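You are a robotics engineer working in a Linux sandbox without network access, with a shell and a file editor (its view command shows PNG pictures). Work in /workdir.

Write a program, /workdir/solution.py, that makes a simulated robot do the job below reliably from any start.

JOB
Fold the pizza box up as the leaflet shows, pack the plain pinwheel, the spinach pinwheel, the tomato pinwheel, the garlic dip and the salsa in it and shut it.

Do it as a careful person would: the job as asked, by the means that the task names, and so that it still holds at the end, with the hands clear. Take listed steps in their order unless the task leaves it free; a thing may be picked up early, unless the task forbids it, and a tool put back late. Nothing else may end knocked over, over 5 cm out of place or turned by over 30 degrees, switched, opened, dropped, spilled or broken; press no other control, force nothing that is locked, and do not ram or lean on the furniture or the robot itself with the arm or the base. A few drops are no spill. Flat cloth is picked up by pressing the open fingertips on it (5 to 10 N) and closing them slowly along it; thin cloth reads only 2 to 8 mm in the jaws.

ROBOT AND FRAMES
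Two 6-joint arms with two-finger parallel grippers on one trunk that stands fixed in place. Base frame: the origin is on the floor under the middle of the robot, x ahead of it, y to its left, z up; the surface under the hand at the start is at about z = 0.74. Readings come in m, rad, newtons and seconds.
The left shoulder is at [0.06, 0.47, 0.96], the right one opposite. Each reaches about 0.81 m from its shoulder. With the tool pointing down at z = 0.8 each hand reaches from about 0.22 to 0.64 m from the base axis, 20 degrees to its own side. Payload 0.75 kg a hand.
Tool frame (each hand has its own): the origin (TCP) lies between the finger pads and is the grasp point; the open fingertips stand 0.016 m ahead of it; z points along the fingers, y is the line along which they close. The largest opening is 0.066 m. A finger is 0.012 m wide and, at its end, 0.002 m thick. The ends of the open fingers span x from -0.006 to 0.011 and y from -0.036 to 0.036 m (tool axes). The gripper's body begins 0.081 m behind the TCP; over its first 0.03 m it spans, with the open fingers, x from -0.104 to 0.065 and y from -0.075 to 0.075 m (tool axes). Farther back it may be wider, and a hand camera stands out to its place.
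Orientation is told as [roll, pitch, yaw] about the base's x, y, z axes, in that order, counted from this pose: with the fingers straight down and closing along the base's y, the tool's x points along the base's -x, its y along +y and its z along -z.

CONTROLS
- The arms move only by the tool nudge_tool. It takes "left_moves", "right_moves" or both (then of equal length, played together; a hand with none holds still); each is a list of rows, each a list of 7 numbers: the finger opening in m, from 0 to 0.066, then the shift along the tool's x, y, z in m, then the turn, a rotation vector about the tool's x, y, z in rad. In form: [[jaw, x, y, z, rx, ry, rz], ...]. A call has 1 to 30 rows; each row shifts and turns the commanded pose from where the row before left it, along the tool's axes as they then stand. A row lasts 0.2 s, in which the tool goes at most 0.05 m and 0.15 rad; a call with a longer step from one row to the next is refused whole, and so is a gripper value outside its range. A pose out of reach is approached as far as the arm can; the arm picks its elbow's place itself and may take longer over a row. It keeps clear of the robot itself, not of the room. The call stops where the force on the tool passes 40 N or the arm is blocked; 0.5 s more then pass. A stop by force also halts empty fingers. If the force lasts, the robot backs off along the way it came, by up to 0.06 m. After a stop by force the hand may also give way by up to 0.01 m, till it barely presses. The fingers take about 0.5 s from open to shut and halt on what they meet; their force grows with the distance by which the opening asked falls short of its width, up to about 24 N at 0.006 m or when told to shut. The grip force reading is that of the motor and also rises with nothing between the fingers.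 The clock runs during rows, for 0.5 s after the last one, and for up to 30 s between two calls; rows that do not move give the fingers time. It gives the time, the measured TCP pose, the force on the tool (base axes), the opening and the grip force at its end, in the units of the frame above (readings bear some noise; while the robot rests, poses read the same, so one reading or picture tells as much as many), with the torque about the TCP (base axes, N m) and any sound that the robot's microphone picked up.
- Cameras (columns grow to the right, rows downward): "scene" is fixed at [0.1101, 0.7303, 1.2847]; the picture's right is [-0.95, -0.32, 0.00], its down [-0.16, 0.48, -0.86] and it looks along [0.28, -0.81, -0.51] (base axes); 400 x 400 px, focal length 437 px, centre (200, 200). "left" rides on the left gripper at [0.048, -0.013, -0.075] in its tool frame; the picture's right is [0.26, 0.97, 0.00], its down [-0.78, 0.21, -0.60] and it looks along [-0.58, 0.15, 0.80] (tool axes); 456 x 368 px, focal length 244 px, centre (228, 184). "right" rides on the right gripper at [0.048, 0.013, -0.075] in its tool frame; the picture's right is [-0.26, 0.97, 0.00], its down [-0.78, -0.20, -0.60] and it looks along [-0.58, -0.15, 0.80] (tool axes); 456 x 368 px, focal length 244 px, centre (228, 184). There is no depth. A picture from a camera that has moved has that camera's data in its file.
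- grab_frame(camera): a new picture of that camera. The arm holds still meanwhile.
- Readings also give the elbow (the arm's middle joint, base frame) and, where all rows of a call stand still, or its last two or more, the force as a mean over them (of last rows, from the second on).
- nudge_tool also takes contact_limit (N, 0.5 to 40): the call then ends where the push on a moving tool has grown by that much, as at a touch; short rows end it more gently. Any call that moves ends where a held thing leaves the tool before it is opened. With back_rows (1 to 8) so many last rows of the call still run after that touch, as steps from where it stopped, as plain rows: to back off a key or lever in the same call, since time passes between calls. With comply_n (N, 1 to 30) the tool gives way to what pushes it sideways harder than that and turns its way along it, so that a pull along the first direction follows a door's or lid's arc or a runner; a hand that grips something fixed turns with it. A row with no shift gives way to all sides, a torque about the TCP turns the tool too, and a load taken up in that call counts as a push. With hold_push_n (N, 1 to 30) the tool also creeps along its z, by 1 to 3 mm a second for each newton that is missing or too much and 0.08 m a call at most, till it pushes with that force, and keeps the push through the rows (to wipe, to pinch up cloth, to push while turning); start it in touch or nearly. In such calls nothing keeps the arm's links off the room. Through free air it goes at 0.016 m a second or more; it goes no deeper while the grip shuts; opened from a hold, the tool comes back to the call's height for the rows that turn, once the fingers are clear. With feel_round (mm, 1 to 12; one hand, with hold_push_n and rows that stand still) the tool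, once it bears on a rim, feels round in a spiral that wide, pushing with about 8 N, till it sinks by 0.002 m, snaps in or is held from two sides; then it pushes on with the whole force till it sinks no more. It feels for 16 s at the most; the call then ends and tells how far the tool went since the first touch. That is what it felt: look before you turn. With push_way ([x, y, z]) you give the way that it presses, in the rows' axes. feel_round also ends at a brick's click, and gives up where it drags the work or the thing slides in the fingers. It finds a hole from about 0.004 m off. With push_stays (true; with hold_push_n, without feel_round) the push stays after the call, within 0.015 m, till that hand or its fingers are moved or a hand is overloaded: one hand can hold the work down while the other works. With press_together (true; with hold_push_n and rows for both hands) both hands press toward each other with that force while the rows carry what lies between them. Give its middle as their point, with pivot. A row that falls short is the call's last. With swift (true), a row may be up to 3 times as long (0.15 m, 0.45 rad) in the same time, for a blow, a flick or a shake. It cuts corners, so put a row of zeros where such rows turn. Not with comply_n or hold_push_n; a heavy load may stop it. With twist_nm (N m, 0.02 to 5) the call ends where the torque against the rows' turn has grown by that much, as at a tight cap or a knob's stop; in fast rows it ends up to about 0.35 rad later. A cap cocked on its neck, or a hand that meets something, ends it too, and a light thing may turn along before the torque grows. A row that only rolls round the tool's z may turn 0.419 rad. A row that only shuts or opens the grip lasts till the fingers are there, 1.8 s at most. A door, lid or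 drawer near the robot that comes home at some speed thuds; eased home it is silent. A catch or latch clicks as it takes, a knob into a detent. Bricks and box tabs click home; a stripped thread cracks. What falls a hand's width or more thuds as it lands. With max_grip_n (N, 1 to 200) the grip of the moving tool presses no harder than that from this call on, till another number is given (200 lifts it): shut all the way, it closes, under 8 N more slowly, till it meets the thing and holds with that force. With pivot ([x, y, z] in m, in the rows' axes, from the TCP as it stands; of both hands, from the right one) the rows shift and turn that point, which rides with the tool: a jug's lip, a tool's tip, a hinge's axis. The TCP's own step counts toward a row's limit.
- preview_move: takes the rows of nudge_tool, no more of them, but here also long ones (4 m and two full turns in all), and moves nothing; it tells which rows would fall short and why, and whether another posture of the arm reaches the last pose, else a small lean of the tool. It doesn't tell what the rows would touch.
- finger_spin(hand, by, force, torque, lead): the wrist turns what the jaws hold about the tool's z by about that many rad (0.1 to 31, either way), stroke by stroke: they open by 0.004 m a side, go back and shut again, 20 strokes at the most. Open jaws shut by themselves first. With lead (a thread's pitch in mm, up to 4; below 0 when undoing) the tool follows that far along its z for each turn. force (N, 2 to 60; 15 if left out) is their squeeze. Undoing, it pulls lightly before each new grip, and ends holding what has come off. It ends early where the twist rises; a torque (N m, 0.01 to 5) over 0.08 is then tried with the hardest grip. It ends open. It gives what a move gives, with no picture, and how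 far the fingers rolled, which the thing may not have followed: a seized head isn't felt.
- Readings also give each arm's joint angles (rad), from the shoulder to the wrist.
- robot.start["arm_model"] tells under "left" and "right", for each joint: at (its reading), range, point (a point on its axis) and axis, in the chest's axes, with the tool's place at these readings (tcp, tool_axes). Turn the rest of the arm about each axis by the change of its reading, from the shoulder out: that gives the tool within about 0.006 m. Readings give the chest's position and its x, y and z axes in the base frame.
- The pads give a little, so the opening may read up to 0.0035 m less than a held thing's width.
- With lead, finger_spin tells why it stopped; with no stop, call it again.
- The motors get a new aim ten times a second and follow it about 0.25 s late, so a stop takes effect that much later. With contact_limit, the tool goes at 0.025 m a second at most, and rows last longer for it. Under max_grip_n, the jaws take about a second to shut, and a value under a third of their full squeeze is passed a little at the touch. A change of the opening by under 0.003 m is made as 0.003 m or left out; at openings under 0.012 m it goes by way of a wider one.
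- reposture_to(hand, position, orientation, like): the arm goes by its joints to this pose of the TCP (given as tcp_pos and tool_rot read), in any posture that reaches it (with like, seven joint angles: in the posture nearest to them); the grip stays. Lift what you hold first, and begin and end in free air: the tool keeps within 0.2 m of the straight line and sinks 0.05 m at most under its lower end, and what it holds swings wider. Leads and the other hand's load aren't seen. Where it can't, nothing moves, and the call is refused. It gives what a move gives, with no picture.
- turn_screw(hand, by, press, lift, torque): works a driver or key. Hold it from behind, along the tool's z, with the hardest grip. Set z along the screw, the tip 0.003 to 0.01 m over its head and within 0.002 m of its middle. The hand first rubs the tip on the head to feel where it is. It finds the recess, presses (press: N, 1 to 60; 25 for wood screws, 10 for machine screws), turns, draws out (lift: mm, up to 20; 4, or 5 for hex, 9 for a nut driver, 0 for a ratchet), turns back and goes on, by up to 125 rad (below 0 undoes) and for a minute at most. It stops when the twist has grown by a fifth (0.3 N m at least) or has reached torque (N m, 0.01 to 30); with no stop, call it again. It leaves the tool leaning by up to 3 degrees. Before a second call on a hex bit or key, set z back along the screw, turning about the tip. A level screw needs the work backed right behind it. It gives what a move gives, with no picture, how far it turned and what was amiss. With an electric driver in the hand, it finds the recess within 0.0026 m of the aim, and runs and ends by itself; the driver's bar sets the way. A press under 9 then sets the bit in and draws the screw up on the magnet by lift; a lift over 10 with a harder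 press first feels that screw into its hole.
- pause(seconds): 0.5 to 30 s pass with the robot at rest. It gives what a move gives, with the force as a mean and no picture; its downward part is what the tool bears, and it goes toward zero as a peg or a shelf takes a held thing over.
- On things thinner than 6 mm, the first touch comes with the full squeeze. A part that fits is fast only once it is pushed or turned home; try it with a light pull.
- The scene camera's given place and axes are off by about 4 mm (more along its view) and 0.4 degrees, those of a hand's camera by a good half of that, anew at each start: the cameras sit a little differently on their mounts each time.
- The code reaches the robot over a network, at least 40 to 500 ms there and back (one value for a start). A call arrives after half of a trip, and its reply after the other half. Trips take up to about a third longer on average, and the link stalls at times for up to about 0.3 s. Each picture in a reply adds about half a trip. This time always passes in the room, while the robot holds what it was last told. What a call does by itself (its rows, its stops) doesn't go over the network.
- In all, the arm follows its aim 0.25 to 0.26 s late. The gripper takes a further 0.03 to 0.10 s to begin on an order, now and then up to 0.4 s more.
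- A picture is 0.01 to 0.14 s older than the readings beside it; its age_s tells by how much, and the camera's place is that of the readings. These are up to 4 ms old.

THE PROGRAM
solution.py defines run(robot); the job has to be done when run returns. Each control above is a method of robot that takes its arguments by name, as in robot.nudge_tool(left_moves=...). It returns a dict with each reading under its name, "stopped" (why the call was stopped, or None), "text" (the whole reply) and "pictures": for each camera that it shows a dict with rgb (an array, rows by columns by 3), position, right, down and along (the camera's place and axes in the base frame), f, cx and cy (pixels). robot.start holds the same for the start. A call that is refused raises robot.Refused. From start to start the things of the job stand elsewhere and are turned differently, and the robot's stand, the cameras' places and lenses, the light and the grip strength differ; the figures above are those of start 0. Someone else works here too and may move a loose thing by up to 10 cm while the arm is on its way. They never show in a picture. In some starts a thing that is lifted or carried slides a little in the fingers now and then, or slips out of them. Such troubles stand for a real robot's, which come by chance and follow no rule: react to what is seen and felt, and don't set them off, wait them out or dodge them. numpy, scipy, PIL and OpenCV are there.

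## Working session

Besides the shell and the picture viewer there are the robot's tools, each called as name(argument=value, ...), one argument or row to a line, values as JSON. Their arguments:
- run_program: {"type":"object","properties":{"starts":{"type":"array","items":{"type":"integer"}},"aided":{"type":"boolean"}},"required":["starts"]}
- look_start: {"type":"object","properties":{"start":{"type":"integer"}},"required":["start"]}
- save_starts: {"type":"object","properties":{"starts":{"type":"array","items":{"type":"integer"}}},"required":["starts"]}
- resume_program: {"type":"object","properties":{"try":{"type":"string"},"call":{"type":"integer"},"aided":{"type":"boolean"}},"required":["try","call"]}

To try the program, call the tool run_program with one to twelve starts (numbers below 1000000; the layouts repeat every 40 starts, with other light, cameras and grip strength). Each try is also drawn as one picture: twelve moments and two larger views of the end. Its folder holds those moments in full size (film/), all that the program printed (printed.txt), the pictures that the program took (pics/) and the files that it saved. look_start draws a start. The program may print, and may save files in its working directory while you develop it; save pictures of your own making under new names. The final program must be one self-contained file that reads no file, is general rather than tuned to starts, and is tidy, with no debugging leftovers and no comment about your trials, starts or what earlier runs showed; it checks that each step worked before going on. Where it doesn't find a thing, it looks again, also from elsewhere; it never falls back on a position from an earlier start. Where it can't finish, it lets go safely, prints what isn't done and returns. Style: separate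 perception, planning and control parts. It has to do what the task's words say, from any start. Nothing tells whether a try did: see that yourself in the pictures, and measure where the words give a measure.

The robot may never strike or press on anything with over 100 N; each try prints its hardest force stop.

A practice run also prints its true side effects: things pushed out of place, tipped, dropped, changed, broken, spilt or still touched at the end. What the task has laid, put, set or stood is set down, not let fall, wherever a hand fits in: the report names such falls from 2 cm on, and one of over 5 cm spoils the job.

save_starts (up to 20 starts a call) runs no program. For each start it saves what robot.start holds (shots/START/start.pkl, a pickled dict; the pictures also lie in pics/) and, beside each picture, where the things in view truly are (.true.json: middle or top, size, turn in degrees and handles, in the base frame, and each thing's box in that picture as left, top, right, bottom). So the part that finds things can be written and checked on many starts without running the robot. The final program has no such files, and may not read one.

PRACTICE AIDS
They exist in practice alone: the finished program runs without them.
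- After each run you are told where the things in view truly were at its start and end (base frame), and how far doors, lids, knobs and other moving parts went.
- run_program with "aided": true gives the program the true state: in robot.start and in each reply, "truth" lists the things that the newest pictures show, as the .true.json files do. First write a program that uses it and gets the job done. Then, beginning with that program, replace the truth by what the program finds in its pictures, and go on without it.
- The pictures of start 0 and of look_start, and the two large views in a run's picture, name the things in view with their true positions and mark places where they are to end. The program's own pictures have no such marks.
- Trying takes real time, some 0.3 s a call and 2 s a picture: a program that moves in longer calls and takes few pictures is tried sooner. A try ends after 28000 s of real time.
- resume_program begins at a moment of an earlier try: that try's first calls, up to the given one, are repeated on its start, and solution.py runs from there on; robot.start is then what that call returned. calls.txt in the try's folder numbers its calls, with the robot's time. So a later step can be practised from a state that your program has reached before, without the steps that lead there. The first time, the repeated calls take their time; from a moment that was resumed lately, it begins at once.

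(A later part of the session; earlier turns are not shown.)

```bash
cd /workdir && cat src/a_model.py src/b_see.py
```

```text
"""Fold a pizza box from its flat blank, pack five things in it and shut it.

Parts of this file: models (arm, gripper, box), perception, control, planning, and the job.
Poses are 4 x 4 matrices in metres; a hand's pose is that of the point midway between its
fingertips. Places on the box are given in millimetres and angles in degrees.
"""
import itertools
import re
from collections import namedtuple
from contextlib import contextmanager
from functools import partial

import cv2
import numpy as np
from scipy.sparse.csgraph import dijkstra
from scipy.spatial.transform import Rotation

# ======================================================================================
# MODELS
# ======================================================================================

MM = 0.001
TABLE = 0.74
X, Y, Z = np.eye(3)


def pose(rotation=np.eye(3), position=(0, 0, 0)):
    T = np.zeros((4, 4))
    T[:3, :3], T[:3, 3], T[3, 3] = rotation, position, 1
    return T


def shift(x=0.0, y=0.0, z=0.0):
    """A translation given in millimetres."""
    return pose(position=(x * MM, y * MM, z * MM))


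def spin(vector):
    """The rotation matrix of a rotation vector."""
    return cv2.Rodrigues(np.asarray(vector, float))[0]


def turn(axis, degrees):
    return pose(spin(axis * np.radians(degrees)))


def rotation_vector(R):
    return Rotation.from_matrix(R[:3, :3]).as_rotvec()


def inverse(T):
    return pose(T[:3, :3].T, -T[:3, :3].T @ T[:3, 3])


def apply(T, points):
    return np.asarray(points) @ T[:3, :3].T + T[:3, 3]


def blend(A, B, k):
    return pose(A[:3, :3] @ spin(k * rotation_vector(A[:3, :3].T @ B[:3, :3])),
                A[:3, 3] + k * (B[:3, 3] - A[:3, 3]))


def steps(first, last, most):
    """Values from just after `first` to `last`, at most `most` apart."""
    return np.linspace(first, last, max(1, int(np.ceil(abs(last - first) / most))) + 1)[1:]


# ---- the arms ------------------------------------------------------------------------

SIGN = {"left": -1, "right": 1}
OTHER = {"left": "right", "right": "left"}
SHOULDER = {"left": np.array([0.06, 0.47, 0.96]), "right": np.array([0.06, -0.47, 0.96])}
UPPER_ARM, FOREARM, HAND = np.array([0.05955, 0.0, 0.3]), 0.3, 0.2157
JOINT_RANGE = np.array([[-3.05, -1.815, 0.035, -3.05, -1.83, -3.05], [3.05, 1.222, 3.107, 3.05, 2.2, 3.05]])
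WRIST_TO_TOOL = np.array([[0, 0, 1], [0, 1, 0], [-1, 0, 0.0]])
DOWN = pose(np.diag([-1.0, 1.0, -1.0]))
TIP_TO_TCP = shift(z=-16)
OPEN = 66.0


def read_pose(reply, hand):
    """A hand's pose as the robot reads it."""
    turned = Rotation.from_euler("xyz", reply[hand + "_tool_rot"]).as_matrix()
    return pose(turned, reply[hand + "_tcp_pos"]) @ DOWN @ inverse(TIP_TO_TCP)


def arm_chain(hand, q):
    """The hand's pose, the joints' axes and a point on each axis."""
    s, shoulder = SIGN[hand], SHOULDER[hand]
    waist = spin(Z * s * q[0])
    elbow = shoulder + waist @ spin(Y * q[1]) @ UPPER_ARM
    fore = waist @ spin(Y * (q[1] + q[2] - np.pi / 2))
    wrist = elbow + fore[:, 0] * FOREARM
    rolled = fore @ spin(X * s * q[3])
    last = rolled @ spin(Y * q[4]) @ spin(X * s * q[5])
    axes = np.array([s * Z, waist[:, 1], waist[:, 1], s * fore[:, 0], rolled[:, 1], s * last[:, 0]])
    points = np.array([shoulder, shoulder, elbow, elbow, wrist, wrist])
    return pose(last @ WRIST_TO_TOOL, wrist + last[:, 0] * HAND), axes, points


def arm_joints(hand, T, like=None):
    """The joint angles for a hand pose, elbow up; None if it is too far.
    With `like`, the wrist takes the posture nearest to those angles."""
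    s = SIGN[hand]
    w = T[:3, 3] - T[:3, 2] * HAND - SHOULDER[hand]
    upper, far = np.linalg.norm(UPPER_ARM), np.linalg.norm(w)
    if not 0.02 < far < upper + FOREARM - 1e-4:
        return None
    yaw, bend = np.arctan2(w[1], w[0]), np.arctan2(UPPER_ARM[0], UPPER_ARM[2])
    lift = np.arccos((upper ** 2 + far ** 2 - FOREARM ** 2) / (2 * upper * far))
    q1 = np.pi / 2 - np.arcsin(w[2] / far) - lift - bend
    q2 = np.pi + bend - np.arccos((upper ** 2 + FOREARM ** 2 - far ** 2) / (2 * upper * FOREARM))
    M = (spin(Z * yaw) @ spin(Y * (q1 + q2 - np.pi / 2))).T @ T[:3, :3] @ WRIST_TO_TOOL.T
    q = np.array([s * yaw, q1, q2, s * np.arctan2(M[1, 0], -M[2, 0]),
                  np.arccos(np.clip(M[0, 0], -1, 1)), s * np.arctan2(M[0, 1], M[0, 2])])
    if like is None:
        return q
    both = [like + (p - like + np.pi) % (2 * np.pi) - np.pi for p in (q, other_wrist(q))]
    return min(both, key=lambda p: np.abs(p - like).sum())


def other_wrist(q):
    """The same hand pose with the forearm rolled half a turn."""
    return (q * [1, 1, 1, 1, -1, 1] + [0, 0, 0, np.pi, 0, np.pi] + np.pi) % (2 * np.pi) - np.pi


def joint_margin(q):
    return min((q - JOINT_RANGE[0]).min(), (JOINT_RANGE[1] - q).min())


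def gravity_torques(hand, q):
    T, axes, points = arm_chain(hand, q)
    torque = np.zeros(6)
    for mass, centre, joints in ((0.8, (points[1] + points[2]) / 2, 2), (0.6, (points[2] + points[4]) / 2, 4),
                                 (0.8, points[4] + T[:3, 2] * 0.08, 6)):
        lever = centre - points[:joints]
        torque[:joints] += 9.81 * mass * (axes[:joints, 1] * lever[:, 0] - axes[:joints, 0] * lever[:, 1])
    return torque


# ---- the box -------------------------------------------------------------------------
# The blank's own frame lies in the middle of the floor, halfway through the card:
# u points to the far side, v to the front wall.

CARD = 2.6
SIDES = {"far": 1, "near": -1}


class Panel:
    """A stiff piece of the blank. Its frame sits on its crease: x runs out over the panel,
    y along the crease, and z out of the face that ends up inside the box."""

    def __init__(self, parent, crease, heading, outline):
        self.parent = parent
        self.flat = shift(*crease) @ turn(Z, heading)
        self.outline = apply(inverse(self.flat), np.c_[outline, np.zeros(len(outline))] * MM)
        x, y = self.outline[:, 0], self.outline[:, 1]
        if (x * np.roll(y, -1) - y * np.roll(x, -1)).sum() < 0:
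            self.outline = self.outline[::-1]
        self.length = x.max() / MM


def _panels():
    def both(half):
        return half + [(-u, v) for u, v in half[::-1]]

    panels = {
        "floor": Panel(None, (0, 0), 0, both([(96.5, -101.6), (96.5, 101.6)])),
        "front wall": Panel("floor", (0, 101.6), 90, both([(98, 101.6), (98, 150.5)])),
        "wall top": Panel("front wall", (0, 150.5), 90, both([(96, 150.5), (96, 157.4)])),
        "inner wall": Panel("wall top", (0, 157.4), 90, both(
            [(94.5, 157.4), (92, 203), (71, 203), (68, 206), (37, 206), (34, 203)])),
        "back wall": Panel("floor", (0, -101.6), -90, both([(96.5, -101.6), (96.5, -150.8)])),
        "lid": Panel("back wall", (0, -150.8), -90, both([(92.2, -150.8), (92.2, -343.5)])),
        "flap": Panel("lid", (0, -343.5), -90, both([(86, -343.5), (75, -383.5)])),
    }
    for side, s in SIDES.items():
        def sided(points):
            return [(s * u, v) for u, v in points]

        panels[side + " side"] = Panel("floor", (s * 96.5, 0), 90 - 90 * s, sided(
            [(96.5, -98.2), (145.5, -98.2), (145.5, 98.2), (96.5, 98.2)]))
        panels[side + " front ear"] = Panel(side + " side", (s * 122, 98.2), 90, sided(
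            [(100, 98.2), (143.5, 98.2), (143.5, 138), (134, 156.4), (100, 156.4)]))
        panels[side + " back ear"] = Panel(side + " side", (s * 122, -98.2), -90, sided(
            [(100, -98.2), (143.5, -98.2), (143.5, -138), (134, -156.4), (100, -156.4)]))
        panels[side + " wing"] = Panel("lid", (s * 92.2, -250), 90 - 90 * s, sided(
            [(92.2, -157), (103.5, -161.5), (114, -171.5), (122.3, -185), (131.1, -201), (131.1, -322), (92.2, -337)]))
    return panels


PANELS = _panels()
CREASES = list(PANELS)[1:]
HINGES = {name: inverse(PANELS[PANELS[name].parent].flat) @ PANELS[name].flat for name in CREASES}


def lineage(name):
    """A panel and the panels that carry it."""
    return [name] + lineage(PANELS[name].parent) if name else []


class Box:
    """The place of the box's floor and the angles of its creases."""

    def __init__(self, floor, angles):
        self.floor, self.angles, self._frames = floor, dict(angles), {"floor": floor}

    def bent(self, angles):
        return Box(self.floor, {**self.angles, **angles})

    def placed(self, floor):
        return Box(floor, self.angles)

    def frame(self, name):
        if name not in self._frames:
            self._frames[name] = self.crease(name) @ turn(Y, -self.angles[name])
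        return self._frames[name]

    def frames(self):
        return {name: self.frame(name) for name in PANELS}

    def crease(self, name):
        """The frame that a panel would have if it lay flat with the one that carries it."""
        return self.frame(PANELS[name].parent) @ HINGES[name]


def on_table(x, y, yaw):
    return pose(spin(Z * yaw), (x, y, TABLE + CARD * MM / 2))


# ---- the other things ----------------------------------------------------------------

LEAFLET_LEAN, LEAFLET = turn(Y, 28.6), np.array([0, 415, 301])
TRAY = np.array([270, 170, 12])


# ======================================================================================
# PERCEPTION
# ======================================================================================

class Camera:
    """A pinhole camera. Its pose has x to the picture's right, y down and z along the view."""
    NEAR = 0.02

    def __init__(self, place, lens):
        self.place, self.to_local = place, inverse(place)
        self.focal, self.centre, self.shape = lens

    def pixels(self, points):
        local = apply(self.to_local, points)
        return local[..., :2] / np.maximum(local[..., 2:], self.NEAR) * self.focal + self.centre

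    def depth(self, points):
        return apply(self.to_local, points)[..., 2]

    def on_level(self, pixels, z):
        """Where the rays through these pixels meet a level plane."""
        pixels = np.asarray(pixels, float)
        rays = np.concatenate([(pixels - self.centre) / self.focal, np.ones_like(pixels[..., :1])], -1)
        rays = rays @ self.place[:3, :3].T
        return self.place[:3, 3] + rays * (z - self.place[2, 3]) / np.minimum(rays[..., 2:], -1e-3)

    def gradients(self, points, normals):
        """How far each point's image moves along its normal, for a shift of the point."""
        local = apply(self.to_local, points)
        along = -(normals * local[:, :2]).sum(1) / local[:, 2]
        return np.c_[normals, along] * (self.focal / local[:, 2:]) @ self.place[:3, :3].T

    def draw(self, polygons, zoom=1):
        """The part of the picture that these flat polygons cover."""
        mask = np.zeros(np.multiply(self.shape, zoom), np.uint8)
        for corners in polygons:
            ahead, kept = self.depth(corners) - self.NEAR, []
            if ahead.min() < 0:
                for a, b, da, db in zip(corners, np.roll(corners, -1, 0), ahead, np.roll(ahead, -1)):
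                    kept += [a] * int(da >= 0) + ([a + (b - a) * da / (da - db)] if da * db < 0 else [])
                corners = np.array(kept)
            if len(corners):
                cv2.fillPoly(mask, [np.rint(((self.pixels(corners) + 0.5) * zoom - 0.5) * 8).astype(np.int32)], 1, shift=3)
        return mask


def sample(image, pixels, outside=0.0):
    flat = np.asarray(pixels, np.float32).reshape(-1, 2)
    padded = np.resize(flat, (len(flat) // 1024 + 1, 1024, 2)) if len(flat) else np.zeros((1, 1, 2), np.float32)
    values = cv2.remap(image, padded, None, cv2.INTER_LINEAR, borderMode=cv2.BORDER_CONSTANT, borderValue=outside)
    return values.reshape(-1, *image.shape[2:])[:len(flat)].reshape(np.shape(pixels)[:-1] + image.shape[2:])


def grown(mask, pixels):
    disc = cv2.getStructuringElement(cv2.MORPH_ELLIPSE, (2 * abs(pixels) + 1,) * 2)
    return (cv2.dilate if pixels > 0 else cv2.erode)(mask.astype(np.uint8), disc) > 0


def white_balance(rgb):
    """Gains that make the table grey, taken from the coolest of the bright, nearly grey pixels."""
    colour = cv2.GaussianBlur(rgb.astype(np.float32), (0, 0), 2).reshape(-1, 3) + 1
    warmth = np.log(colour[:, 0] / colour[:, 2])
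    bright = (colour.min(1) > 90) & (colour.max(1) < 250) & (np.abs(warmth + 0.05) < 0.27)
    if bright.sum() < 500:
        return np.ones(3, np.float32)
    grey = np.median(colour[bright & (warmth < np.percentile(warmth[bright], 15) + 0.08)], axis=0)
    return (grey.mean() / grey).astype(np.float32)


def finger_hulls(width):
    """Points in the hand's frame that enclose each finger as its camera sees it."""
    points = np.array([[8.2, 0, 0], [-1.3, 0, 0], [8.2, 2.9, 0], [-1.3, 2.9, 0], [14, 14.7, -28], [14, 2.8, -28],
                       [-27, 7, -70], [-27, 40, -70], [18, 7, -70], [18, 26, -42], [18, 60, -52]], float)
    return [(points + [0, width / 2, 0]) * [1, s, 1] * MM for s in (1, -1)]


def finger_edges(width):
    """Points on the fingers' outlines, with the outline's direction and a direction into the finger."""
    y, rows = width / 2 + 0.07, []
    for s in (1, -1):
        for start, way, inward, marks in (((8.2, y, 0), (-1, 0, 0), (0, 0.3, -1), (2.5, 4.7, 7)),
                                          ((-1.3, y, 0), (-0.363, 0.101, -1), (1, 1, 0), range(4, 45, 8)),
                                          ((8.2, y + 2.9, 0), (0.208, 0.42, -1), (0, -1, -0.3), range(4, 28, 6))):
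            rows += [np.array([np.add(start, np.multiply(way, k)), way, inward]) * [1, s, 1] * MM for k in marks]
    return np.moveaxis(np.array(rows), 1, 0)


class Picture:
    """A hand camera's picture, sorted into card, pale ground and the rest."""

    def __init__(self, rgb, white, hidden, plain):
        raw = cv2.GaussianBlur(rgb.astype(np.float32), (0, 0), 1.0)
        self.colour = raw * white
        red, green, blue = np.moveaxis(cv2.GaussianBlur(self.colour, (0, 0), 1.0) + 6, 2, 0)
        warmth, glare = np.log(red / blue), raw[..., 2] > 243
        self.light = self.colour.mean(2)
        self.tan = np.where(glare, 0, self.colour[..., 0] - self.colour[..., 2]).astype(np.float32)
        self.open, self.plain = ~hidden, plain
        least = np.interp(self.light, [25, 35, 55, 75, 110, 150], [0.7, 0.45, 0.38, 0.3, 0.24, 0.2])
        self.card = (self.open & ~glare & (warmth > least)
                     & (np.abs(np.log(green / np.sqrt(red * blue)) - 0.04) < 0.11))
        self.pale = self.open & (glare | (warmth < 0.13)) & (self.light > 75)
        bright = np.percentile(self.light[self.open], 85)
        self.dark = self.open & ~self.card & (self.light < 0.5 * bright)
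        self.light_ground = self.open & (self.card | (self.light > 0.58 * bright))
        self._card = self.card.astype(np.float32)
        self._ground = (self.open & ~self.card).astype(np.float32)

    def card_edges(self, pixels, normals, reach):
        """How far along each normal the card ends; nan where no end is within reach."""
        line = pixels[:, None] + np.arange(-reach - 4, reach + 5)[:, None] * normals[:, None]
< truncated lines 349-525 >
... shot["position"])
            place[:3, :3] = Rotation.from_matrix(place[:3, :3]).as_matrix()
            self.mount[hand] = inverse(read_pose(start, hand)) @ place
            self.lens[hand] = shot["f"], np.array([shot["cx"], shot["cy"]]) - 0.5, shot["rgb"].shape[:2]

    # ---- what the estimate says

    @property
    def box(self):
        return self._box(self.state)

    @staticmethod
    def _box(state):
        return Box(on_table(*state[PART["place"]]), zip(CREASES, np.degrees(state[PART["creases"]])))

    @staticmethod
    def _joint_errors(state, hand, q, heading):
        load = gravity_torques(hand, q)
        side = np.clip(load / 0.03 + heading, -1, 1)
        return (state[PART[hand, "joints"]] + state[PART[hand, "flex"]] * load + state[PART[hand, "play"]] * side,
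                load, side)

    def hand_pose(self, hand, q):
        errors = self._joint_errors(self.state, hand, q, 0)[0]
        return self._base(self.state, hand) @ arm_chain(hand, q + errors)[0]

    def joints_for(self, hand, T, like=None):
        """The joint readings at which the hand truly has this pose; None if it is too far."""
        offsets = self.state[PART[hand, "joints"]]
        true = arm_joints(hand, inverse(self._base(self.state, hand)) @ T, None if like is None else like + offsets)
        if true is None:
            return None
        return true - self._joint_errors(self.state, hand, true - offsets, 0)[0]

    @staticmethod
    def _base(state, hand):
        shoulder = pose(position=SHOULDER[hand])
        return shoulder @ small_pose(state[PART[hand, "base"]]) @ inverse(shoulder)

    def _view(self, state, hand, q, heading=0):
        """The hand's pose, its camera, and how each unknown of the arm moves that camera."""
        errors, load, side = self._joint_errors(state, hand, q, heading)
        T, axes, points = arm_chain(hand, q + errors)
        T = self._base(state, hand) @ T @ small_pose(state[PART["wobble"]])
        place = T @ self.mount[hand] @ small_pose(state[PART[hand, "mount"]])
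        moves = np.zeros((len(state), 6))
        joints = np.c_[np.cross(points, axes), axes]
        for part, twists in (("joints", joints), ("flex", joints * load[:, None]), ("play", joints * side[:, None]),
                             ("base", six_twists(pose(position=SHOULDER[hand]))), ("mount", six_twists(place))):
            moves[PART[hand, part]] = twists
        moves[PART["wobble"]] = six_twists(T)
        return T, Camera(place, self.lens[hand]), moves

    def arm(self, hand, q):
        """The hand's pose and the joints' places, quickly and to a few millimetres."""
        T, _, points = arm_chain(hand, q + self.state[PART[hand, "joints"]])
        base = self.state[PART[hand, "base"]][:3]
        T[:3, 3] += base
        return T, points + base

    def camera(self, hand, q, heading=0):
        return self._view(self.state, hand, q, heading)[1]

    def hidden(self, hand, width):
        """The part of a hand camera's picture that its own fingers cover."""
        camera = Camera(self.mount[hand] @ small_pose(self.state[PART[hand, "mount"]]), self.lens[hand])
        mask = np.zeros(camera.shape, np.uint8)
        for hull in finger_hulls(width):
            cv2.fillConvexPoly(mask, cv2.convexHull(np.rint(camera.pixels(hull)).astype(np.int32)), 1)
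        return grown(mask, 5 + int(2500 * np.sqrt(np.diag(self.covariance)[PART[hand, "mount"]][:3].max())))

    @staticmethod
    def bends(creases):
        """How each unknown changes some creases, in degrees."""
        return np.degrees(np.eye(len(FIRST_SPREAD))[PART["creases"]][[CREASES.index(name) for name in creases]])

    def misses(self, hand, T, panel):
        """How each unknown makes a hand in this pose miss its place on a panel, in millimetres."""
        q = self.joints_for(hand, T)
        if q is None:
            return np.zeros((0, len(self.state)))
        moves, carried = self._view(self.state, hand, q)[2], self._box_moves(self.box)
        moves[PART[hand, "mount"]] = moves[PART["wobble"]] = 0
        carried[PART["creases"]] *= CARRIES[list(PANELS).index(panel), :, None]
        moves -= carried
        return (moves[:, :3] + np.cross(moves[:, 3:], T[:3, 3])).T / MM

    def doubt(self, measures, hand=None, view=None):
        """The standard deviation of some measures, as a root mean square. With `hand` and `view`,
        what will be left of it after a picture taken with those joint angles."""
        covariance = self._with_fresh_wobble()
        if view is not None:
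            box, (_, camera, moves) = self.box, self._view(self.state, hand, view)
            outline = outline_of(box, camera)
            slopes, weights = self._slopes(box, camera, moves, outline)
            weights *= 0.5 * (sample(self._free_view(hand), outline.pixels) > 0.5)
            covariance = np.linalg.inv(np.linalg.inv(covariance) + slopes.T @ (slopes * weights[:, None]))
        return np.sqrt(np.trace(measures @ covariance @ measures.T) / max(len(measures), 1))

    def _free_view(self, hand):
        if hand not in self.free_views:
            self.free_views[hand] = (~self.hidden(hand, OPEN)).astype(np.float32)
        return self.free_views[hand]

    def _with_fresh_wobble(self):
        """The covariance for a new picture, whose own small error of pose has nothing to do with the last one's."""
        wobble, covariance = PART["wobble"], self.covariance.copy()
        self.state[wobble], covariance[wobble], covariance[:, wobble] = 0, 0, 0
        covariance[wobble, wobble] = np.diag(FIRST_SPREAD[wobble] ** 2)
        return covariance

    # ---- what the robot's own doing says

    def expect(self, box=None, slip=0.0, creases=(), or_else=()):
        """Takes over a foreseen box, which may be off by `slip` millimetres and by some degrees in `creases`.
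        If the action has failed, some creases will rather have about the angles `or_else`."""
        box, self.rival = box or self.box, {**self.rival, **dict(or_else)}
        self.state[PART["place"]] = *box.floor[:2, 3], np.arctan2(box.floor[1, 0], box.floor[0, 0])
        self.state[PART["creases"]] = np.radians([box.angles[name] for name in CREASES])
        self.covariance += self._slack(slip, 1.8, creases)

    def lock(self, angles):
        """Takes some creases as fixed for good."""
        self.locked, self.rival, chosen = angles, {}, np.radians(self.bends(angles))
        others = np.eye(len(self.state)) - chosen.T @ chosen
        self.state = others @ self.state + chosen.T @ np.radians(list(angles.values()))
        self.covariance = others @ self.covariance @ others + chosen.T @ chosen * np.radians(0.6) ** 2

    def _slack(self, slip, bent, creases=()):
        """A covariance for the box's place, for some creases, and for all other creases that are bent."""
        angles, spread = self.box.angles, np.zeros(len(self.state))
        spread[PART["place"]] = slip * MM, slip * MM, slip * MM / 0.2
        spread[PART["creases"]] = np.radians([dict(creases).get(name, bent * (abs(angles[name]) > 8)) * (name not in self.locked)
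                                              for name in CREASES])
        return np.diag(spread ** 2)

    # ---- what a picture says

    def sight(self, hand, q, heading, width, rgb):
        if hand not in self.white:
            self.white[hand] = white_balance(rgb)
        camera = self.camera(hand, q, heading)
        table = np.array([(0.1, -0.9, TABLE), (0.9, -0.9, TABLE), (0.9, 0.7, TABLE), (0.1, 0.7, TABLE)])
        plain = (camera.draw([table]) > 0) & ~grown(camera.draw(self.lookalikes), 6)
        return Sight(hand, q, heading, width, Picture(rgb, self.white[hand], self.hidden(hand, width), plain))

    @staticmethod
    def _box_moves(box):
        """How each unknown of the box moves what hangs on it."""
        moves, hinges = np.zeros((len(FIRST_SPREAD), 6)), np.array(list(box.frames().values())[1:])
        moves[PART["place"]] = np.r_[X, 0, 0, 0], np.r_[Y, 0, 0, 0], twist(Z, box.floor[:3, 3])
        moves[PART["creases"]] = np.c_[np.cross(hinges[:, :3, 1], hinges[:, :3, 3]), -hinges[:, :3, 1]]
        return moves

    def _slopes(self, box, camera, moves, outline):
        """How each unknown moves each point of the outline across it, in pixels, and the points' weights."""
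        gradients = camera.gradients(outline.points, outline.normals)
        slopes = np.c_[gradients, np.cross(outline.points, gradients)] @ (self._box_moves(box) - moves).T
        slopes[:, PART["creases"]] *= CARRIES[outline.panels]
        noise = 0.5 ** 2 + (np.linalg.norm(gradients, axis=1) * 0.5 * MM) ** 2
        return slopes, np.minimum(outline.lengths / 25, 1) / noise

    def _finger_terms(self, sight, T, camera, moves, reach):
        points, ways, inward = finger_edges(sight.width)
        pixels = camera.pixels(apply(T, points))
        normals = (camera.pixels(apply(T, points + ways)) - pixels)[:, ::-1] * [1, -1]
        normals /= np.linalg.norm(normals, axis=1, keepdims=True)
        normals *= -np.sign(((camera.pixels(apply(T, points + inward)) - pixels) * normals).sum(1, keepdims=True))
        gradients = camera.gradients(apply(T, points), normals)
        slopes, mount = np.zeros((len(points), len(moves))), PART[sight.hand, "mount"]
        slopes[:, mount] = -np.c_[gradients, np.cross(apply(T, points), gradients)] @ moves[mount].T
        return slopes, np.full(len(points), 0.3), sight.picture.finger_edges(pixels, normals, min(reach, 14))

    def _fit(self, sight, seed, mean, prior, reaches):
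        state, picture = seed.copy(), sight.picture
        for reach in reaches:
            T, camera, moves = self._view(state, sight.hand, sight.q, sight.heading)
            box = self._box(state)
            outline = outline_of(box, camera)
            rim = picture.card_edges(outline.pixels, outline.normals, reach)
            terms = [(*self._slopes(box, camera, moves, outline), rim)]
            if sight.width > 60:
                terms.append(self._finger_terms(sight, T, camera, moves, reach))
            slopes, weights, gaps = map(np.concatenate, zip(*terms))
            weights = np.where(np.isnan(gaps), 0, weights / (1 + (np.nan_to_num(gaps) / (0.4 * reach)) ** 2) ** 2)
            weights /= max(1, reach / 4) ** 2
            information = prior + slopes.T @ (slopes * weights[:, None])
            state += np.linalg.solve(information, slopes.T @ (weights * np.nan_to_num(gaps)) - prior @ (state - mean))
        clear = sample(grown(picture.open, -4).astype(np.float32), outline.pixels) > 0.5
        matched = outline.lengths[np.abs(np.nan_to_num(rim, nan=9)) < 2].sum()
        misfit = picture.misfit(outline.drawn) & (camera.draw(self._coloured(box, camera)) == 0)
        stray = (misfit & grown(outline.drawn, 14)).sum() / max(outline.lengths[clear].sum(), 50)
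        surprise = (state - mean) @ prior @ (state - mean)
        return Fit(state, information, misfit.sum() - 2 * matched + 15 * surprise, matched, stray, surprise)

    def _coloured(self, box, camera):
        """Where the box need not look like card: the print on its lid, and what may be packed in it."""
        lid = box.frame("lid")
        return ((faces(lid, (15, -80, 0), (180, 80, 0))[:5] if apply(inverse(lid), camera.place[:3, 3])[2] < 0 else [])
                + (faces(box.floor, (-85, -85, 0), (85, 85, 22)) if self.locked else []))

    def _places(self, sight, within):
        """Likely places of the whole box, up to `within` metres from where it was."""
        frames = self.box.placed(np.eye(4)).frames()
        card = np.concatenate([apply(frames[name], (RIMS[name][0][::4] + 0.3 * PANELS[name].outline.mean(0)) / 1.3)
                               for name in PANELS])
        filled = np.concatenate([apply(frames[name], k * RIMS[name][0] + (1 - k) * PANELS[name].outline.mean(0))
                                 for name in PANELS for k in (0.2, 0.4, 0.6, 0.8, 1)])
        ground = np.mgrid[-0.2:0.2:0.012, -0.44:0.26:0.012, 0:1].reshape(3, -1).T
        gap = np.linalg.norm(ground[:, None, :2] - filled[:, :2], axis=2).min(1)
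        x, y, yaw = self.state[PART["place"]]
        offsets = np.arange(-within, within + 1e-6, 0.012)
        evidence = sight.picture.card.astype(np.float32) - sight.picture.pale
        places = likely_places([(self.camera(sight.hand, sight.q), evidence)], card, ground[(gap > 0.014) & (gap < 0.03)],
                               x + offsets, y + offsets, yaw + np.radians(np.arange(-48, 49, 4)))
        return [place for _, place in places]

    def _best_fit(self, sight, mean, covariance, places):
        prior, coarse = np.linalg.inv(covariance), (40, 26, 16, 10, 7, 5, 4, 3)

        def better(best, seed, reaches):
            return min(best, self._fit(sight, seed, mean, prior, reaches), key=lambda fit: fit.cost)

        best = self._fit(sight, mean, mean, prior, coarse)
        for place in places:
            best = better(best, np.r_[place, mean[3:]], coarse)
        for index in range(PART["creases"].start, PART["creases"].stop):
            spread = np.sqrt(covariance[index, index])
            for sigmas in (-2, -1, 1, 2) if spread > np.radians(4) else ():
                seed = best.state.copy()
                seed[index] = mean[index] + sigmas * spread
                best = better(best, seed, coarse[3:])
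        return better(best, best.state, coarse[5:])

    def correct(self, sight, search=0.0):
        """Fits the estimate to a picture, and tells whether the box is seen to be as fitted.
        With `search`, the box may lie that many metres from where it was."""
        covariance = self._with_fresh_wobble()
        covariance[PART["place"], PART["place"]] += np.diag([search, search, 0.5 * bool(search)]) ** 2
        places = self._places(sight, search) if search else []
        means = [(self.state, covariance)]
        if self.rival:
            chosen = np.radians(self.bends(self.rival))
            means.append((self.state + chosen.T @ (np.radians(list(self.rival.values())) - chosen @ self.state),
                          covariance + chosen.T @ chosen * np.radians(12) ** 2))
        for slack in (0, self._slack(8, 7)):
            best, *others = sorted((self._best_fit(sight, mean, spread + slack, places) for mean, spread in means),
                                   key=lambda fit: fit.cost)
            self.last = best
            if best.stray < 1.5 and best.surprise < 45:
                break
        else:
            return DIFFERS
        if best.matched < 120:
            return UNCLEAR
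        undecided = [self._box(other.state).angles for other in others
                     if other.cost < best.cost + 250 and np.abs(other.state - best.state).max() > 0.15]
        self.state, self.covariance = best.state, np.linalg.inv(best.information)
        self.rival = {name: angles[name] for angles in undecided for name in self.rival}
        return FITS
```

```bash
cd /workdir && sed -n 105,295p src/b_see.py
```

```text
        bright = np.percentile(self.light[self.open], 85)
        self.dark = self.open & ~self.card & (self.light < 0.5 * bright)
        self.light_ground = self.open & (self.card | (self.light > 0.58 * bright))
        self._card = self.card.astype(np.float32)
        self._ground = (self.open & ~self.card).astype(np.float32)

    def card_edges(self, pixels, normals, reach):
        """How far along each normal the card ends; nan where no end is within reach."""
        line = pixels[:, None] + np.arange(-reach - 4, reach + 5)[:, None] * normals[:, None]
        tan = sample(self.tan, line)
        ends = (sample(self._card, line[:, :-6]) > 0.5) & (sample(self._ground, line[:, 6:]) > 0.5)
        return self._nearest_step(tan[:, 2:-4] - tan[:, 4:-2], ends, 0.16 * np.abs(tan[:, :-6]) + 2)

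    def finger_edges(self, pixels, normals, reach):
        line = pixels[:, None] + np.arange(-reach - 4, reach + 5)[:, None] * normals[:, None]
        light = sample(self.light, line)
        ends = (light[:, :-6] < 0.5 * light[:, 6:]) & (light[:, 6:] > 90)
        return self._nearest_step(light[:, 4:-2] - light[:, 2:-4], ends, 0.15 * light[:, 6:])

    @staticmethod
    def _nearest_step(fall, allowed, least):
        before, here, after = fall[:, :-2], fall[:, 1:-1], fall[:, 2:]
        peak = (here >= before) & (here > after) & (allowed & (fall > least))[:, 1:-1]
        places = np.arange(here.shape[1]) - here.shape[1] // 2
        places = places + 0.5 * (after - before) / np.maximum(2 * here - before - after, 1e-6)
        best = np.where(peak, np.abs(places), np.inf).argmin(1)
        rows = np.arange(len(best))
        return np.where(peak[rows, best], places[rows, best], np.nan)

    def misfit(self, drawn):
        """The pixels that speak against a drawn box: ground where it is, card on the plain table where it is not."""
        return (self.pale & grown(drawn, -2)) | (self.card & self.plain & ~grown(drawn, 2))


def _rim_marks(outline, spacing=6 * MM):
    marks = []
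    for a, b in zip(outline, np.roll(outline, -1, 0)):
        length = np.linalg.norm(b - a)
        count = max(1, int(length / spacing))
        marks += [(a + (b - a) * (k + 0.5) / count, (b - a) / count) for k in range(count)]
    return np.moveaxis(np.array(marks), 1, 0)


RIMS = {name: _rim_marks(panel.outline) for name, panel in PANELS.items()}
CARRIES = np.array([[crease in lineage(name) for crease in CREASES] for name in PANELS])
Outline = namedtuple("Outline", "points panels pixels normals lengths drawn")


def outline_of(box, camera):
    """The box as a camera would see it: the area that it covers and points along that area's rim."""
    faces, points, ways, panels = [], [], [], []
    for number, (name, frame) in enumerate(box.frames().items()):
        face = frame @ shift(z=np.sign((camera.place[:3, 3] - frame[:3, 3]) @ frame[:3, 2]) * CARD / 2)
        faces.append(apply(face, PANELS[name].outline))
        points.append(apply(face, RIMS[name][0]))
        ways.append(RIMS[name][1] @ face[:3, :3].T)
        panels.append(np.full(len(ways[-1]), number))
    points, ways, panels = map(np.concatenate, (points, ways, panels))
    drawn = cv2.morphologyEx(camera.draw(faces, zoom=2), cv2.MORPH_CLOSE, np.ones((3, 3), np.uint8))
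    pixels = camera.pixels(points)
    ways = camera.pixels(points + ways / 2) - camera.pixels(points - ways / 2)
    lengths = np.linalg.norm(ways, axis=1)
    normals = ways[:, ::-1] * [1, -1] / np.maximum(lengths, 1e-6)[:, None]
    across = pixels[:, None] + np.array([-3.5, -1.4, 1.4, 3.5])[:, None] * normals[:, None]
    side = sample(drawn, across * 2 + 0.5).astype(int) @ [1, 1, -1, -1]
    keep = ((np.abs(side) == 2) & (camera.depth(points) > 2 * camera.NEAR) & (lengths > 0.7)
            & (pixels > 4).all(1) & (pixels < np.subtract(camera.shape[::-1], 5)).all(1))
    return Outline(points[keep], panels[keep], pixels[keep], (normals * np.sign(side)[:, None])[keep],
                   lengths[keep], drawn[::2, ::2] > 0)


def likely_places(views, on, off, xs, ys, yaws):
    """The best few places (score, (x, y, yaw)) on the table for a pattern of points, in views of
    (camera, evidence): the evidence is to be high at the points `on` and low at those `off`."""
    points = np.r_[on, off]
    signs = np.r_[np.full(len(on), 0.5 / len(on)), np.full(len(off), -0.5 / len(off))]
    shifts = np.stack(np.meshgrid(xs, ys, [0]), -1).reshape(-1, 3)
    views = [(camera, cv2.GaussianBlur(evidence.astype(np.float32), (0, 0), 2)) for camera, evidence in views]
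    scored, places = [], []
    for yaw in yaws:
        moved = apply(on_table(0, 0, yaw), points) + shifts[:, None]
        scores = sum(sample(evidence, camera.pixels(moved)) @ signs for camera, evidence in views)
        scored += [(scores[k], (*shifts[k, :2], yaw)) for k in np.argsort(scores)[-12:]]
    for score, place in sorted(scored, reverse=True):
        if all(np.linalg.norm(np.subtract(place, other) * [1, 1, 0.2]) > 0.035 for _, other in places):
            places.append((score, place))
    return places[:6]


def best_place(views, on, off, xs, ys, yaws):
    """The best place of a pattern, sought first on the given grid and then on a finer one."""
    score, place = likely_places(views, on, off, xs, ys, yaws)[0]
    fine = [middle + (grid[1] - grid[0]) * np.linspace(-1.25, 1.25, 11) for middle, grid in zip(place, (xs, ys, yaws))]
    score, place = likely_places(views, on, off, *fine)[0]
    return score, on_table(*place)


def find_leaflet(views):
    """The pose of the leaflet's board, told by its rows of brown drawings; None if it is not seen."""
    drawings = np.array([(0, y, z) for y in (-150, -50, 50, 150) for z in (140, 225)]
                        + [(0, 145, 53), (0, 19, 51), (0, -129, 46)], float)

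    def round_drawings(offsets):
        return apply(LEAFLET_LEAN, (drawings[:, None] + offsets).reshape(-1, 3) * MM)

    score, place = best_place([(camera, picture.card.astype(np.float32) - picture.pale) for camera, picture in views],
                              round_drawings([(0, 0, 0), (0, 16, 0), (0, -16, 0), (0, 0, 9), (0, 0, -9)]),
                              round_drawings([(0, 52, 0), (0, -52, 0), (0, 0, 43), (0, 40, 30), (0, -40, 30)]),
                              np.arange(0.44, 0.9, 0.012), np.arange(-0.55, 0.2, 0.012), np.radians(np.arange(-42, 43, 6)))
    return place @ LEAFLET_LEAN if score > 0.4 else None


def find_tray(views):
    """The pose of the black tray, told by its rim; None if it is not seen."""
    def ring(margin):
        corners = np.array([(1, 1, 0), (-1, 1, 0), (-1, -1, 0), (1, -1, 0)]) * (TRAY / 2 + margin) + [0, 0, 8]
        return _rim_marks(corners * MM, 20 * MM)[0]

    score, place = best_place([(camera, picture.dark.astype(np.float32) - picture.light_ground) for camera, picture in views],
                              ring(-9), ring(11), np.arange(0.25, 0.7, 0.012), np.arange(-0.1, 0.5, 0.012),
                              np.radians(np.arange(-90, 90, 6)))
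    return place if score > 0.45 else None


def faces(frame, low, high):
    """The faces of a block between two corners (mm) of a frame."""
    corners = apply(frame, np.array(list(itertools.product(*zip(low, high)))) * MM)
    return list(corners[[[0, 1, 3, 2], [4, 5, 7, 6], [0, 1, 5, 4], [2, 3, 7, 6], [0, 2, 6, 4], [1, 3, 7, 5]]])


def find_clutter(camera, picture):
    """Outlines on the table of large, strongly coloured things that have no part in the job."""
    red, _, blue = np.moveaxis(picture.colour + 6, 2, 0)
    ground = np.mgrid[0.2:0.8:0.005, 0.1:0.8:0.005, TABLE + 0.03:1].transpose(1, 2, 3, 0)[:, :, 0]
    vivid = sample((picture.open & (red > 2.1 * blue) & (red > 70)).astype(np.float32), camera.pixels(ground)) > 0.5
    count, labels, sizes, _ = cv2.connectedComponentsWithStats(grown(grown(vivid, 1), -2).astype(np.uint8))
    return [ground[labels == k, :2] for k in range(1, count) if sizes[k, cv2.CC_STAT_AREA] > 220]


def twist(axis, point):
    return np.r_[np.cross(point, axis), axis]


def six_twists(frame):
    return np.array([np.r_[axis, 0, 0, 0] for axis in frame[:3, :3].T]
                    + [twist(axis, frame[:3, 3]) for axis in frame[:3, :3].T])


def small_pose(six):
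    return pose(spin(six[3:]), six[:3])


def _unknowns():
    """Everything that the pictures have to tell, and how far off it may be before they do."""
    degree = np.radians(1)
    spreads = {"place": [0.1, 0.1, 0.5], "creases": [0.7 * degree] * len(CREASES),
               "wobble": [0.4 * MM] * 3 + [0.1 * degree] * 3}
    for hand in SIGN:
        spreads[hand, "joints"] = np.array([1.2, 1.2, 1.2, 2.2, 2.2, 2.2]) * degree
        spreads[hand, "flex"] = np.array([0, 0.1, 0.15, 0.8, 0.8, 0]) * degree + 1e-6
        spreads[hand, "play"] = np.full(6, 0.15) * degree
        spreads[hand, "base"] = [5 * MM] * 3 + [0.3 * degree] * 3
        spreads[hand, "mount"] = [2.5 * MM] * 3 + [0.3 * degree] * 3
    ends = np.cumsum([len(spread) for spread in spreads.values()])
    return ({key: slice(end - len(spread), end) for (key, spread), end in zip(spreads.items(), ends)},
            np.concatenate(list(spreads.values())))


PART, FIRST_SPREAD = _unknowns()
Sight = namedtuple("Sight", "hand q heading width picture")
FITS, UNCLEAR, DIFFERS = "fits", "unclear", "differs"
Fit = namedtuple("Fit", "state information cost matched stray surprise")


class Tracker:
    """Keeps one estimate of the box's place, its creases and the errors of arms and cameras,
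    and corrects it by fitting the box's outline to each picture (an iterated Kalman filter)."""

    def __init__(self, start):
        self.state, self.covariance = np.zeros(len(FIRST_SPREAD)), np.diag(FIRST_SPREAD ** 2)
        self.state[PART["place"]] = 0.37, -0.14, 0
        self.mount, self.lens, self.white, self.free_views, self.rival = {}, {}, {}, {}, {}
        self.lookalikes, self.locked = [], {}
        for hand in SIGN:
            shot = start["pictures"][hand]
            place = pose(np.array([shot["right"], shot["down"], shot["along"]]).T, shot["position"])
            place[:3, :3] = Rotation.from_matrix(place[:3, :3]).as_matrix()
            self.mount[hand] = inverse(read_pose(start, hand)) @ place
            self.lens[hand] = shot["f"], np.array([shot["cx"], shot["cy"]]) - 0.5, shot["rgb"].shape[:2]

    # ---- what the estimate says
```

```bash
cd /workdir && cat src/c_plan.py
```

```text
# ======================================================================================
# PLANNING
# ======================================================================================

FREE = np.zeros((2, 3))
Step = namedtuple("Step", "pose jaw push box", defaults=(None, FREE, None))


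def pushing(force, at=0.0):
    """A force that the hand exerts, `at` millimetres from its middle along its closing line."""
    return np.array([force, np.multiply(force, at)])


def down(newtons, at=0.0):
    return pushing(-Z * newtons, at)


Action = namedtuple("Action", "options holds", defaults=((),))
AMPLE = 14


class Trouble(Exception):
    """A step that cannot be done or did not work."""


def at_crease(crease, out, along, up, rise, flip, skew=0.0, offset=0.0):
    """A hand pose in a crease's frame. The hand's back points `rise` degrees up from the flat
    panel, leans by `skew` along the crease, and its jaws close across the crease. The point
    (out, along, up) lies `offset` from the hand's middle toward the inner finger."""
    grasp = pose(np.array([[0, 0, -1], [-flip, 0, 0], [0, flip, 0.0]]))
    return crease @ shift(out, along, up) @ turn(Y, -rise) @ shift(z=-offset) @ turn(Z, skew) @ grasp


def on_panel(crease, angle, out, along, flip, skew=0.0, ahead=0.0):
    """The hand with its fingertips on either face of a panel that is folded by `angle`."""
    return at_crease(crease @ turn(Y, -angle), out, along, 0, ahead, flip, skew)


# ---- keeping clear -------------------------------------------------------------------

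def block(frame, low, high, margin):
    """A solid between two corners (mm) of a frame, to be kept `margin` millimetres away from."""
    low, high = np.array(low, float), np.array(high, float)
    return inverse(frame @ shift(*(low + high) / 2)), np.abs(high - low) / 2 * MM, margin * MM


def beam(a, b, radius, margin):
    frame = pose(Rotation.align_vectors([b - a], [Z])[0].as_matrix(), a)
    return block(frame, (-radius, -radius, -radius), (radius, radius, np.linalg.norm(b - a) / MM + radius), margin)


class Solids:
    def __init__(self, blocks):
        self.to_local, self.halves, self.margins = (np.array(part) for part in zip(*blocks))

    def gap(self, points, radii):
        """How many millimetres a set of balls has to spare."""
        local = points @ self.to_local[:, :3, :3].transpose(0, 2, 1) + self.to_local[:, None, :3, 3]
        beyond = np.abs(local) - self.halves[:, None]
        distance = np.linalg.norm(np.maximum(beyond, 0), axis=2) + np.minimum(beyond.max(2), 0)
        return (distance - radii - self.margins[:, None]).min() / MM


HAND_PARTS = [((-35, -75, -127), (35, 75, -97)), ((-104, -25, -150), (-35, 25, -100)), ((35, -30, -125), (62, 30, -90))]
HAND_POINTS = np.concatenate([
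    np.stack(np.meshgrid(*[np.linspace(a, b, int((b - a) / 26) + 2) for a, b in zip(*part)]), -1).reshape(-1, 3)
    for part in HAND_PARTS]) * MM
FINGER_POINTS = np.array([(x, y, -back) for back, xs, ys in (
    (0, (-1.3, 8.2), (0, 3)), (15, (-7, 11), (1.5, 9)), (30, (-12, 14), (3, 15)), (50, (-19, 2, 17), (5, 22)),
    (75, (-25, -4, 17), (7, 28))) for x in xs for y in ys], float)
ROBOT = Solids([block(np.eye(4), (-200, -620, 770), (160, 620, 830), 22)]
               + [block(pose(position=shoulder), low, high, 22) for shoulder in SHOULDER.values()
                  for low, high in (((-100, -100, -130), (90, 100, -85)), ((-55, -55, -85), (55, 55, 30)))])


def arm_balls(T, joints, jaw):
    """Balls (middles, radii) that cover a hand, its wrist and its forearm; the fingers' come first."""
    fingers = (FINGER_POINTS + [0, jaw / 2, 0]) * MM
    hand = apply(T, np.r_[fingers, fingers * [1, -1, 1], HAND_POINTS])
    links = np.r_[np.linspace(apply(T, (0, 0, -0.15)), joints[4], 3), np.linspace(joints[4], joints[2], 9)[1:]]
    return np.r_[hand, links], np.r_[np.zeros(len(hand)), np.full(len(links), 0.036)]


def box_blocks(box, margin):
    return [block(frame, PANELS[name].outline.min(0) / MM, PANELS[name].outline.max(0) / MM, margin)
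            for name, frame in box.frames().items()]


def table_block(margin):
    return block(np.eye(4), (-1000, -1500, 0), (1500, 1500, TABLE / MM), margin)


class Room:
    """What the arms must keep clear of, and ways and viewpoints that do so."""

    def __init__(self, tracker, arms):
        self.tracker, self.arms, self.random = tracker, arms, np.random.default_rng(0)
        self.things = {"unseen": [block(np.eye(4), (500, -900, 740), (900, 900, 1010), 0),
                                  block(np.eye(4), (150, -900, 740), (900, 900, 870), 0)]}

    def _things(self):
        return [part for thing in self.things.values() for part in thing]

    def _arm_blocks(self, hand, q, jaw, margin):
        T, joints = self.tracker.arm(hand, q)
        return [block(T, *part, margin) for part in HAND_PARTS] + [
            block(T, (-20, -jaw / 2 - 22, -97), (16, jaw / 2 + 22, 0), margin - 10),
            beam(apply(T, (0, 0, -0.15)), joints[4], 36, margin), beam(joints[4], joints[2], 36, margin),
            beam(joints[2], joints[1], 40, margin)]

    def solids(self, hand):
        """All that is in the way of a hand that travels."""
        other = self.arms[OTHER[hand]]
        return Solids([table_block(12)] + self._things() + box_blocks(self.tracker.box, 14)
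                      + self._arm_blocks(other.hand, other.q, other.jaw, 30))

    def gap(self, hand, q, jaw, solids):
        """The millimetres that a posture has to spare; the joints' ends and a straight wrist count as well."""
        T, _, joints = arm_chain(hand, q)
        reach = (0.602 - np.linalg.norm(joints[4] - joints[0])) / MM
        return min(ROBOT.gap(*arm_balls(T, joints, jaw)), solids.gap(*arm_balls(*self.tracker.arm(hand, q), jaw)),
                   (joint_margin(q) - 0.04) * 200, (q[4] - 0.22) * 200, reach)

    def spare(self, plan, holder=None, floor=-1000):
        """The millimetres that an arm has to spare while its fingers work on the box, beside
        a hand that holds the box down. Below `floor`, the exact figure does not matter."""
        blocks = self._things()
        if holder:
            blocks += self._arm_blocks(holder.hand, self.tracker.joints_for(holder.hand, holder.contact), holder.jaw, 25)
        solids, least, q, checked = Solids(blocks), np.inf, None, []
        for step in (step for part in plan.parts.values() for step in part[:-1:4] + part[-1:]):
            q = self.tracker.joints_for(plan.hand, step.pose, q)
            least = -1000 if q is None else min(least, self.gap(plan.hand, q, plan.jaw, solids))
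            if least <= floor:
                return least
            checked.append((step, q))
        for step, q in checked:
            points, radii = (part[2 * len(FINGER_POINTS):] for part in arm_balls(*self.tracker.arm(plan.hand, q), 0))
            gap = Solids([table_block(2)] + (box_blocks(step.box, 2) if step.box else [])).gap(points, radii)
            least = min(least, gap) if gap < 0 else least
        return least

    def room_for(self, box):
        """The millimetres that the box has to spare at its place."""
        points = np.concatenate([apply(frame, RIMS[name][0][::3]) for name, frame in box.frames().items()])
        return min(Solids(self._things()).gap(points, 0) + 6, ROBOT.gap(points, 0) + 16)

    def choose(self, action, box, floor=-1000):
        """The first way of doing an action that has ample room, or else the roomiest: (spare, option, hold)."""
        best = floor, None, None
        for hold in action.holds or [None]:
            holder = hold and hold(box)
            limit = min(AMPLE, self.spare(holder, floor=best[0]) if hold else AMPLE)
            for option in action.options:
                if best[0] >= limit:
                    break
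                spare = min(limit, self.spare(option(box), holder, best[0]))
                if spare > best[0]:
                    best = spare, option, hold
            if best[0] >= AMPLE:
                break
        return best

    def place_for(self, needs, liked, box, carry):
        """The place nearest to a liked one where the box has room for some actions, given as
        (action, crease angles), and to which `carry` can bring it: (spare, place)."""
        best, allowed = (-60, None), min(0, self.room_for(box)) - 2
        offsets = itertools.product(np.arange(-45, 46, 15), np.arange(-90, 91, 30), np.arange(-20, 21, 10))
        for x, y, yaw in sorted(offsets, key=lambda offset: np.linalg.norm(np.multiply(offset, (1, 0.7, 2.5)))):
            place = on_table(liked[0] + x * MM, liked[1] + y * MM, np.radians(liked[2] + yaw))
            spare = min(AMPLE, self.room_for(box.placed(place)) + AMPLE / 2)
            for need in list(needs) if spare > best[0] else ():
                spare = min(spare, self.choose(need[0], box.bent(need[1]).placed(place), best[0] + 1)[0])
                if spare <= best[0] + 1:
                    needs, spare = [need] + [other for other in needs if other is not need], best[0]
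                    break
            if spare > best[0] and all(self.room_for(shape) > allowed for shape in slide(place, box)[0][1:-1:2]):
                spare = min(spare, self.choose(carry(place), box, best[0] - AMPLE / 2)[0] + AMPLE / 2)
                best = max(best, (spare, place), key=lambda pair: pair[0])
            if best[0] >= AMPLE - np.hypot(x, y) / 12:
                break
        return best

    def route(self, hand, goal, jaw):
        """Postures that lead through free air from where the arm is to the goal."""
        start, solids = self.arms[hand].aim_q, self.solids(hand)
        nodes = [start, goal] + [q for end in (start, goal) for q in self._ways_out(hand, end)]
        ends = [(q, min(0, self.gap(hand, q, jaw, solids)) - 1.5) for q in (start, goal)]

        def free(a, b):
            for k in sorted(steps(0, 1, 0.014 / max(travel(a, b), 1e-6)), key=lambda k: abs(k - 0.5)):
                q = a + k * (b - a)
                allowed = min(least * max(0, 1 - travel(q, end) / 0.12) for end, least in ends)
                if self.gap(hand, q, jaw, solids) < allowed - 0.5:
                    return False
            return True

        known = {}
        for _ in range(5):
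            lengths = np.array([[travel(a, b) + 0.1 * np.abs(a - b).max() + 0.02 for b in nodes] for a in nodes])
            while True:
                for pair in (pair for pair, ok in known.items() if not ok):
                    lengths[pair] = lengths[pair[::-1]] = np.inf
                before = dijkstra(lengths, indices=1, return_predecessors=True)[1]
                if before[0] < 0:
                    break
                path = [0]
                while path[-1] != 1:
                    path.append(before[path[-1]])
                for pair in zip(path, path[1:]):
                    if pair not in known:
                        known[pair] = free(nodes[pair[0]], nodes[pair[1]])
                    if not known[pair]:
                        break
                else:
                    return [nodes[k] for k in path[1:]]
            tries = (start + self.random.random(6) * (goal - start) + self.random.normal([0, -0.3, 0, 0, 0, 0], 0.35)
                     for _ in range(400))
            nodes += itertools.islice((q for q in tries if self.gap(hand, q, jaw, solids) > 8), 10)
        raise Trouble(f"the {hand} hand finds no free way")

    def _ways_out(self, hand, q):
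        T = self.tracker.hand_pose(hand, q)
        poses = [T @ shift(z=-40), T @ shift(z=-90), shift(z=50) @ T, shift(z=130) @ T]
        postures = [self.tracker.joints_for(hand, place, q) for place in poses]
        return [q for q in postures + [q - [0, 0.25, 0, 0, 0, 0], q - [0, 0.6, -0.1, 0, 0, 0]] if q is not None]

    def viewpoints(self, hand, target, like, distances, spread=50, count=40):
        """Free postures, turned up to `spread` degrees from the pose `like`, that show the target above the fingers."""
        solids, found = self.solids(hand), []
        focal, centre, _ = self.tracker.lens[hand]
        for _ in range(count * 15):
            turned = self.random.uniform(-1, 1, 3) * np.radians(spread) * [0.8, 0.8, 1.4]
            place = pose(like[:3, :3] @ spin(turned)) @ self.tracker.mount[hand]
            ray = place[:3, :3] @ np.r_[(self.random.uniform((180, 75), (290, 125)) - centre) / focal, 1]
            place[:3, 3] = target - ray / np.linalg.norm(ray) * self.random.uniform(*distances)
            q = self.tracker.joints_for(hand, place @ inverse(self.tracker.mount[hand]))
            if q is not None and ray[2] < -0.3 and self.gap(hand, q, OPEN, solids) > 6:
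                found.append(q)
            if len(found) == count:
                break
        return found


def travel(a, b):
    """About how far the hand's parts go between two postures, in metres."""
    return np.abs(a - b) @ [0.5, 0.5, 0.4, 0.2, 0.2, 0.1]


def leaning(hand, place, lean):
    """The hand over a place, its back leaning toward its shoulder and its camera on that side."""
    away = place - SHOULDER[hand]
    return pose(position=place) @ turn(Z, np.degrees(np.arctan2(away[1], away[0]))) @ turn(Y, -lean) @ DOWN
```

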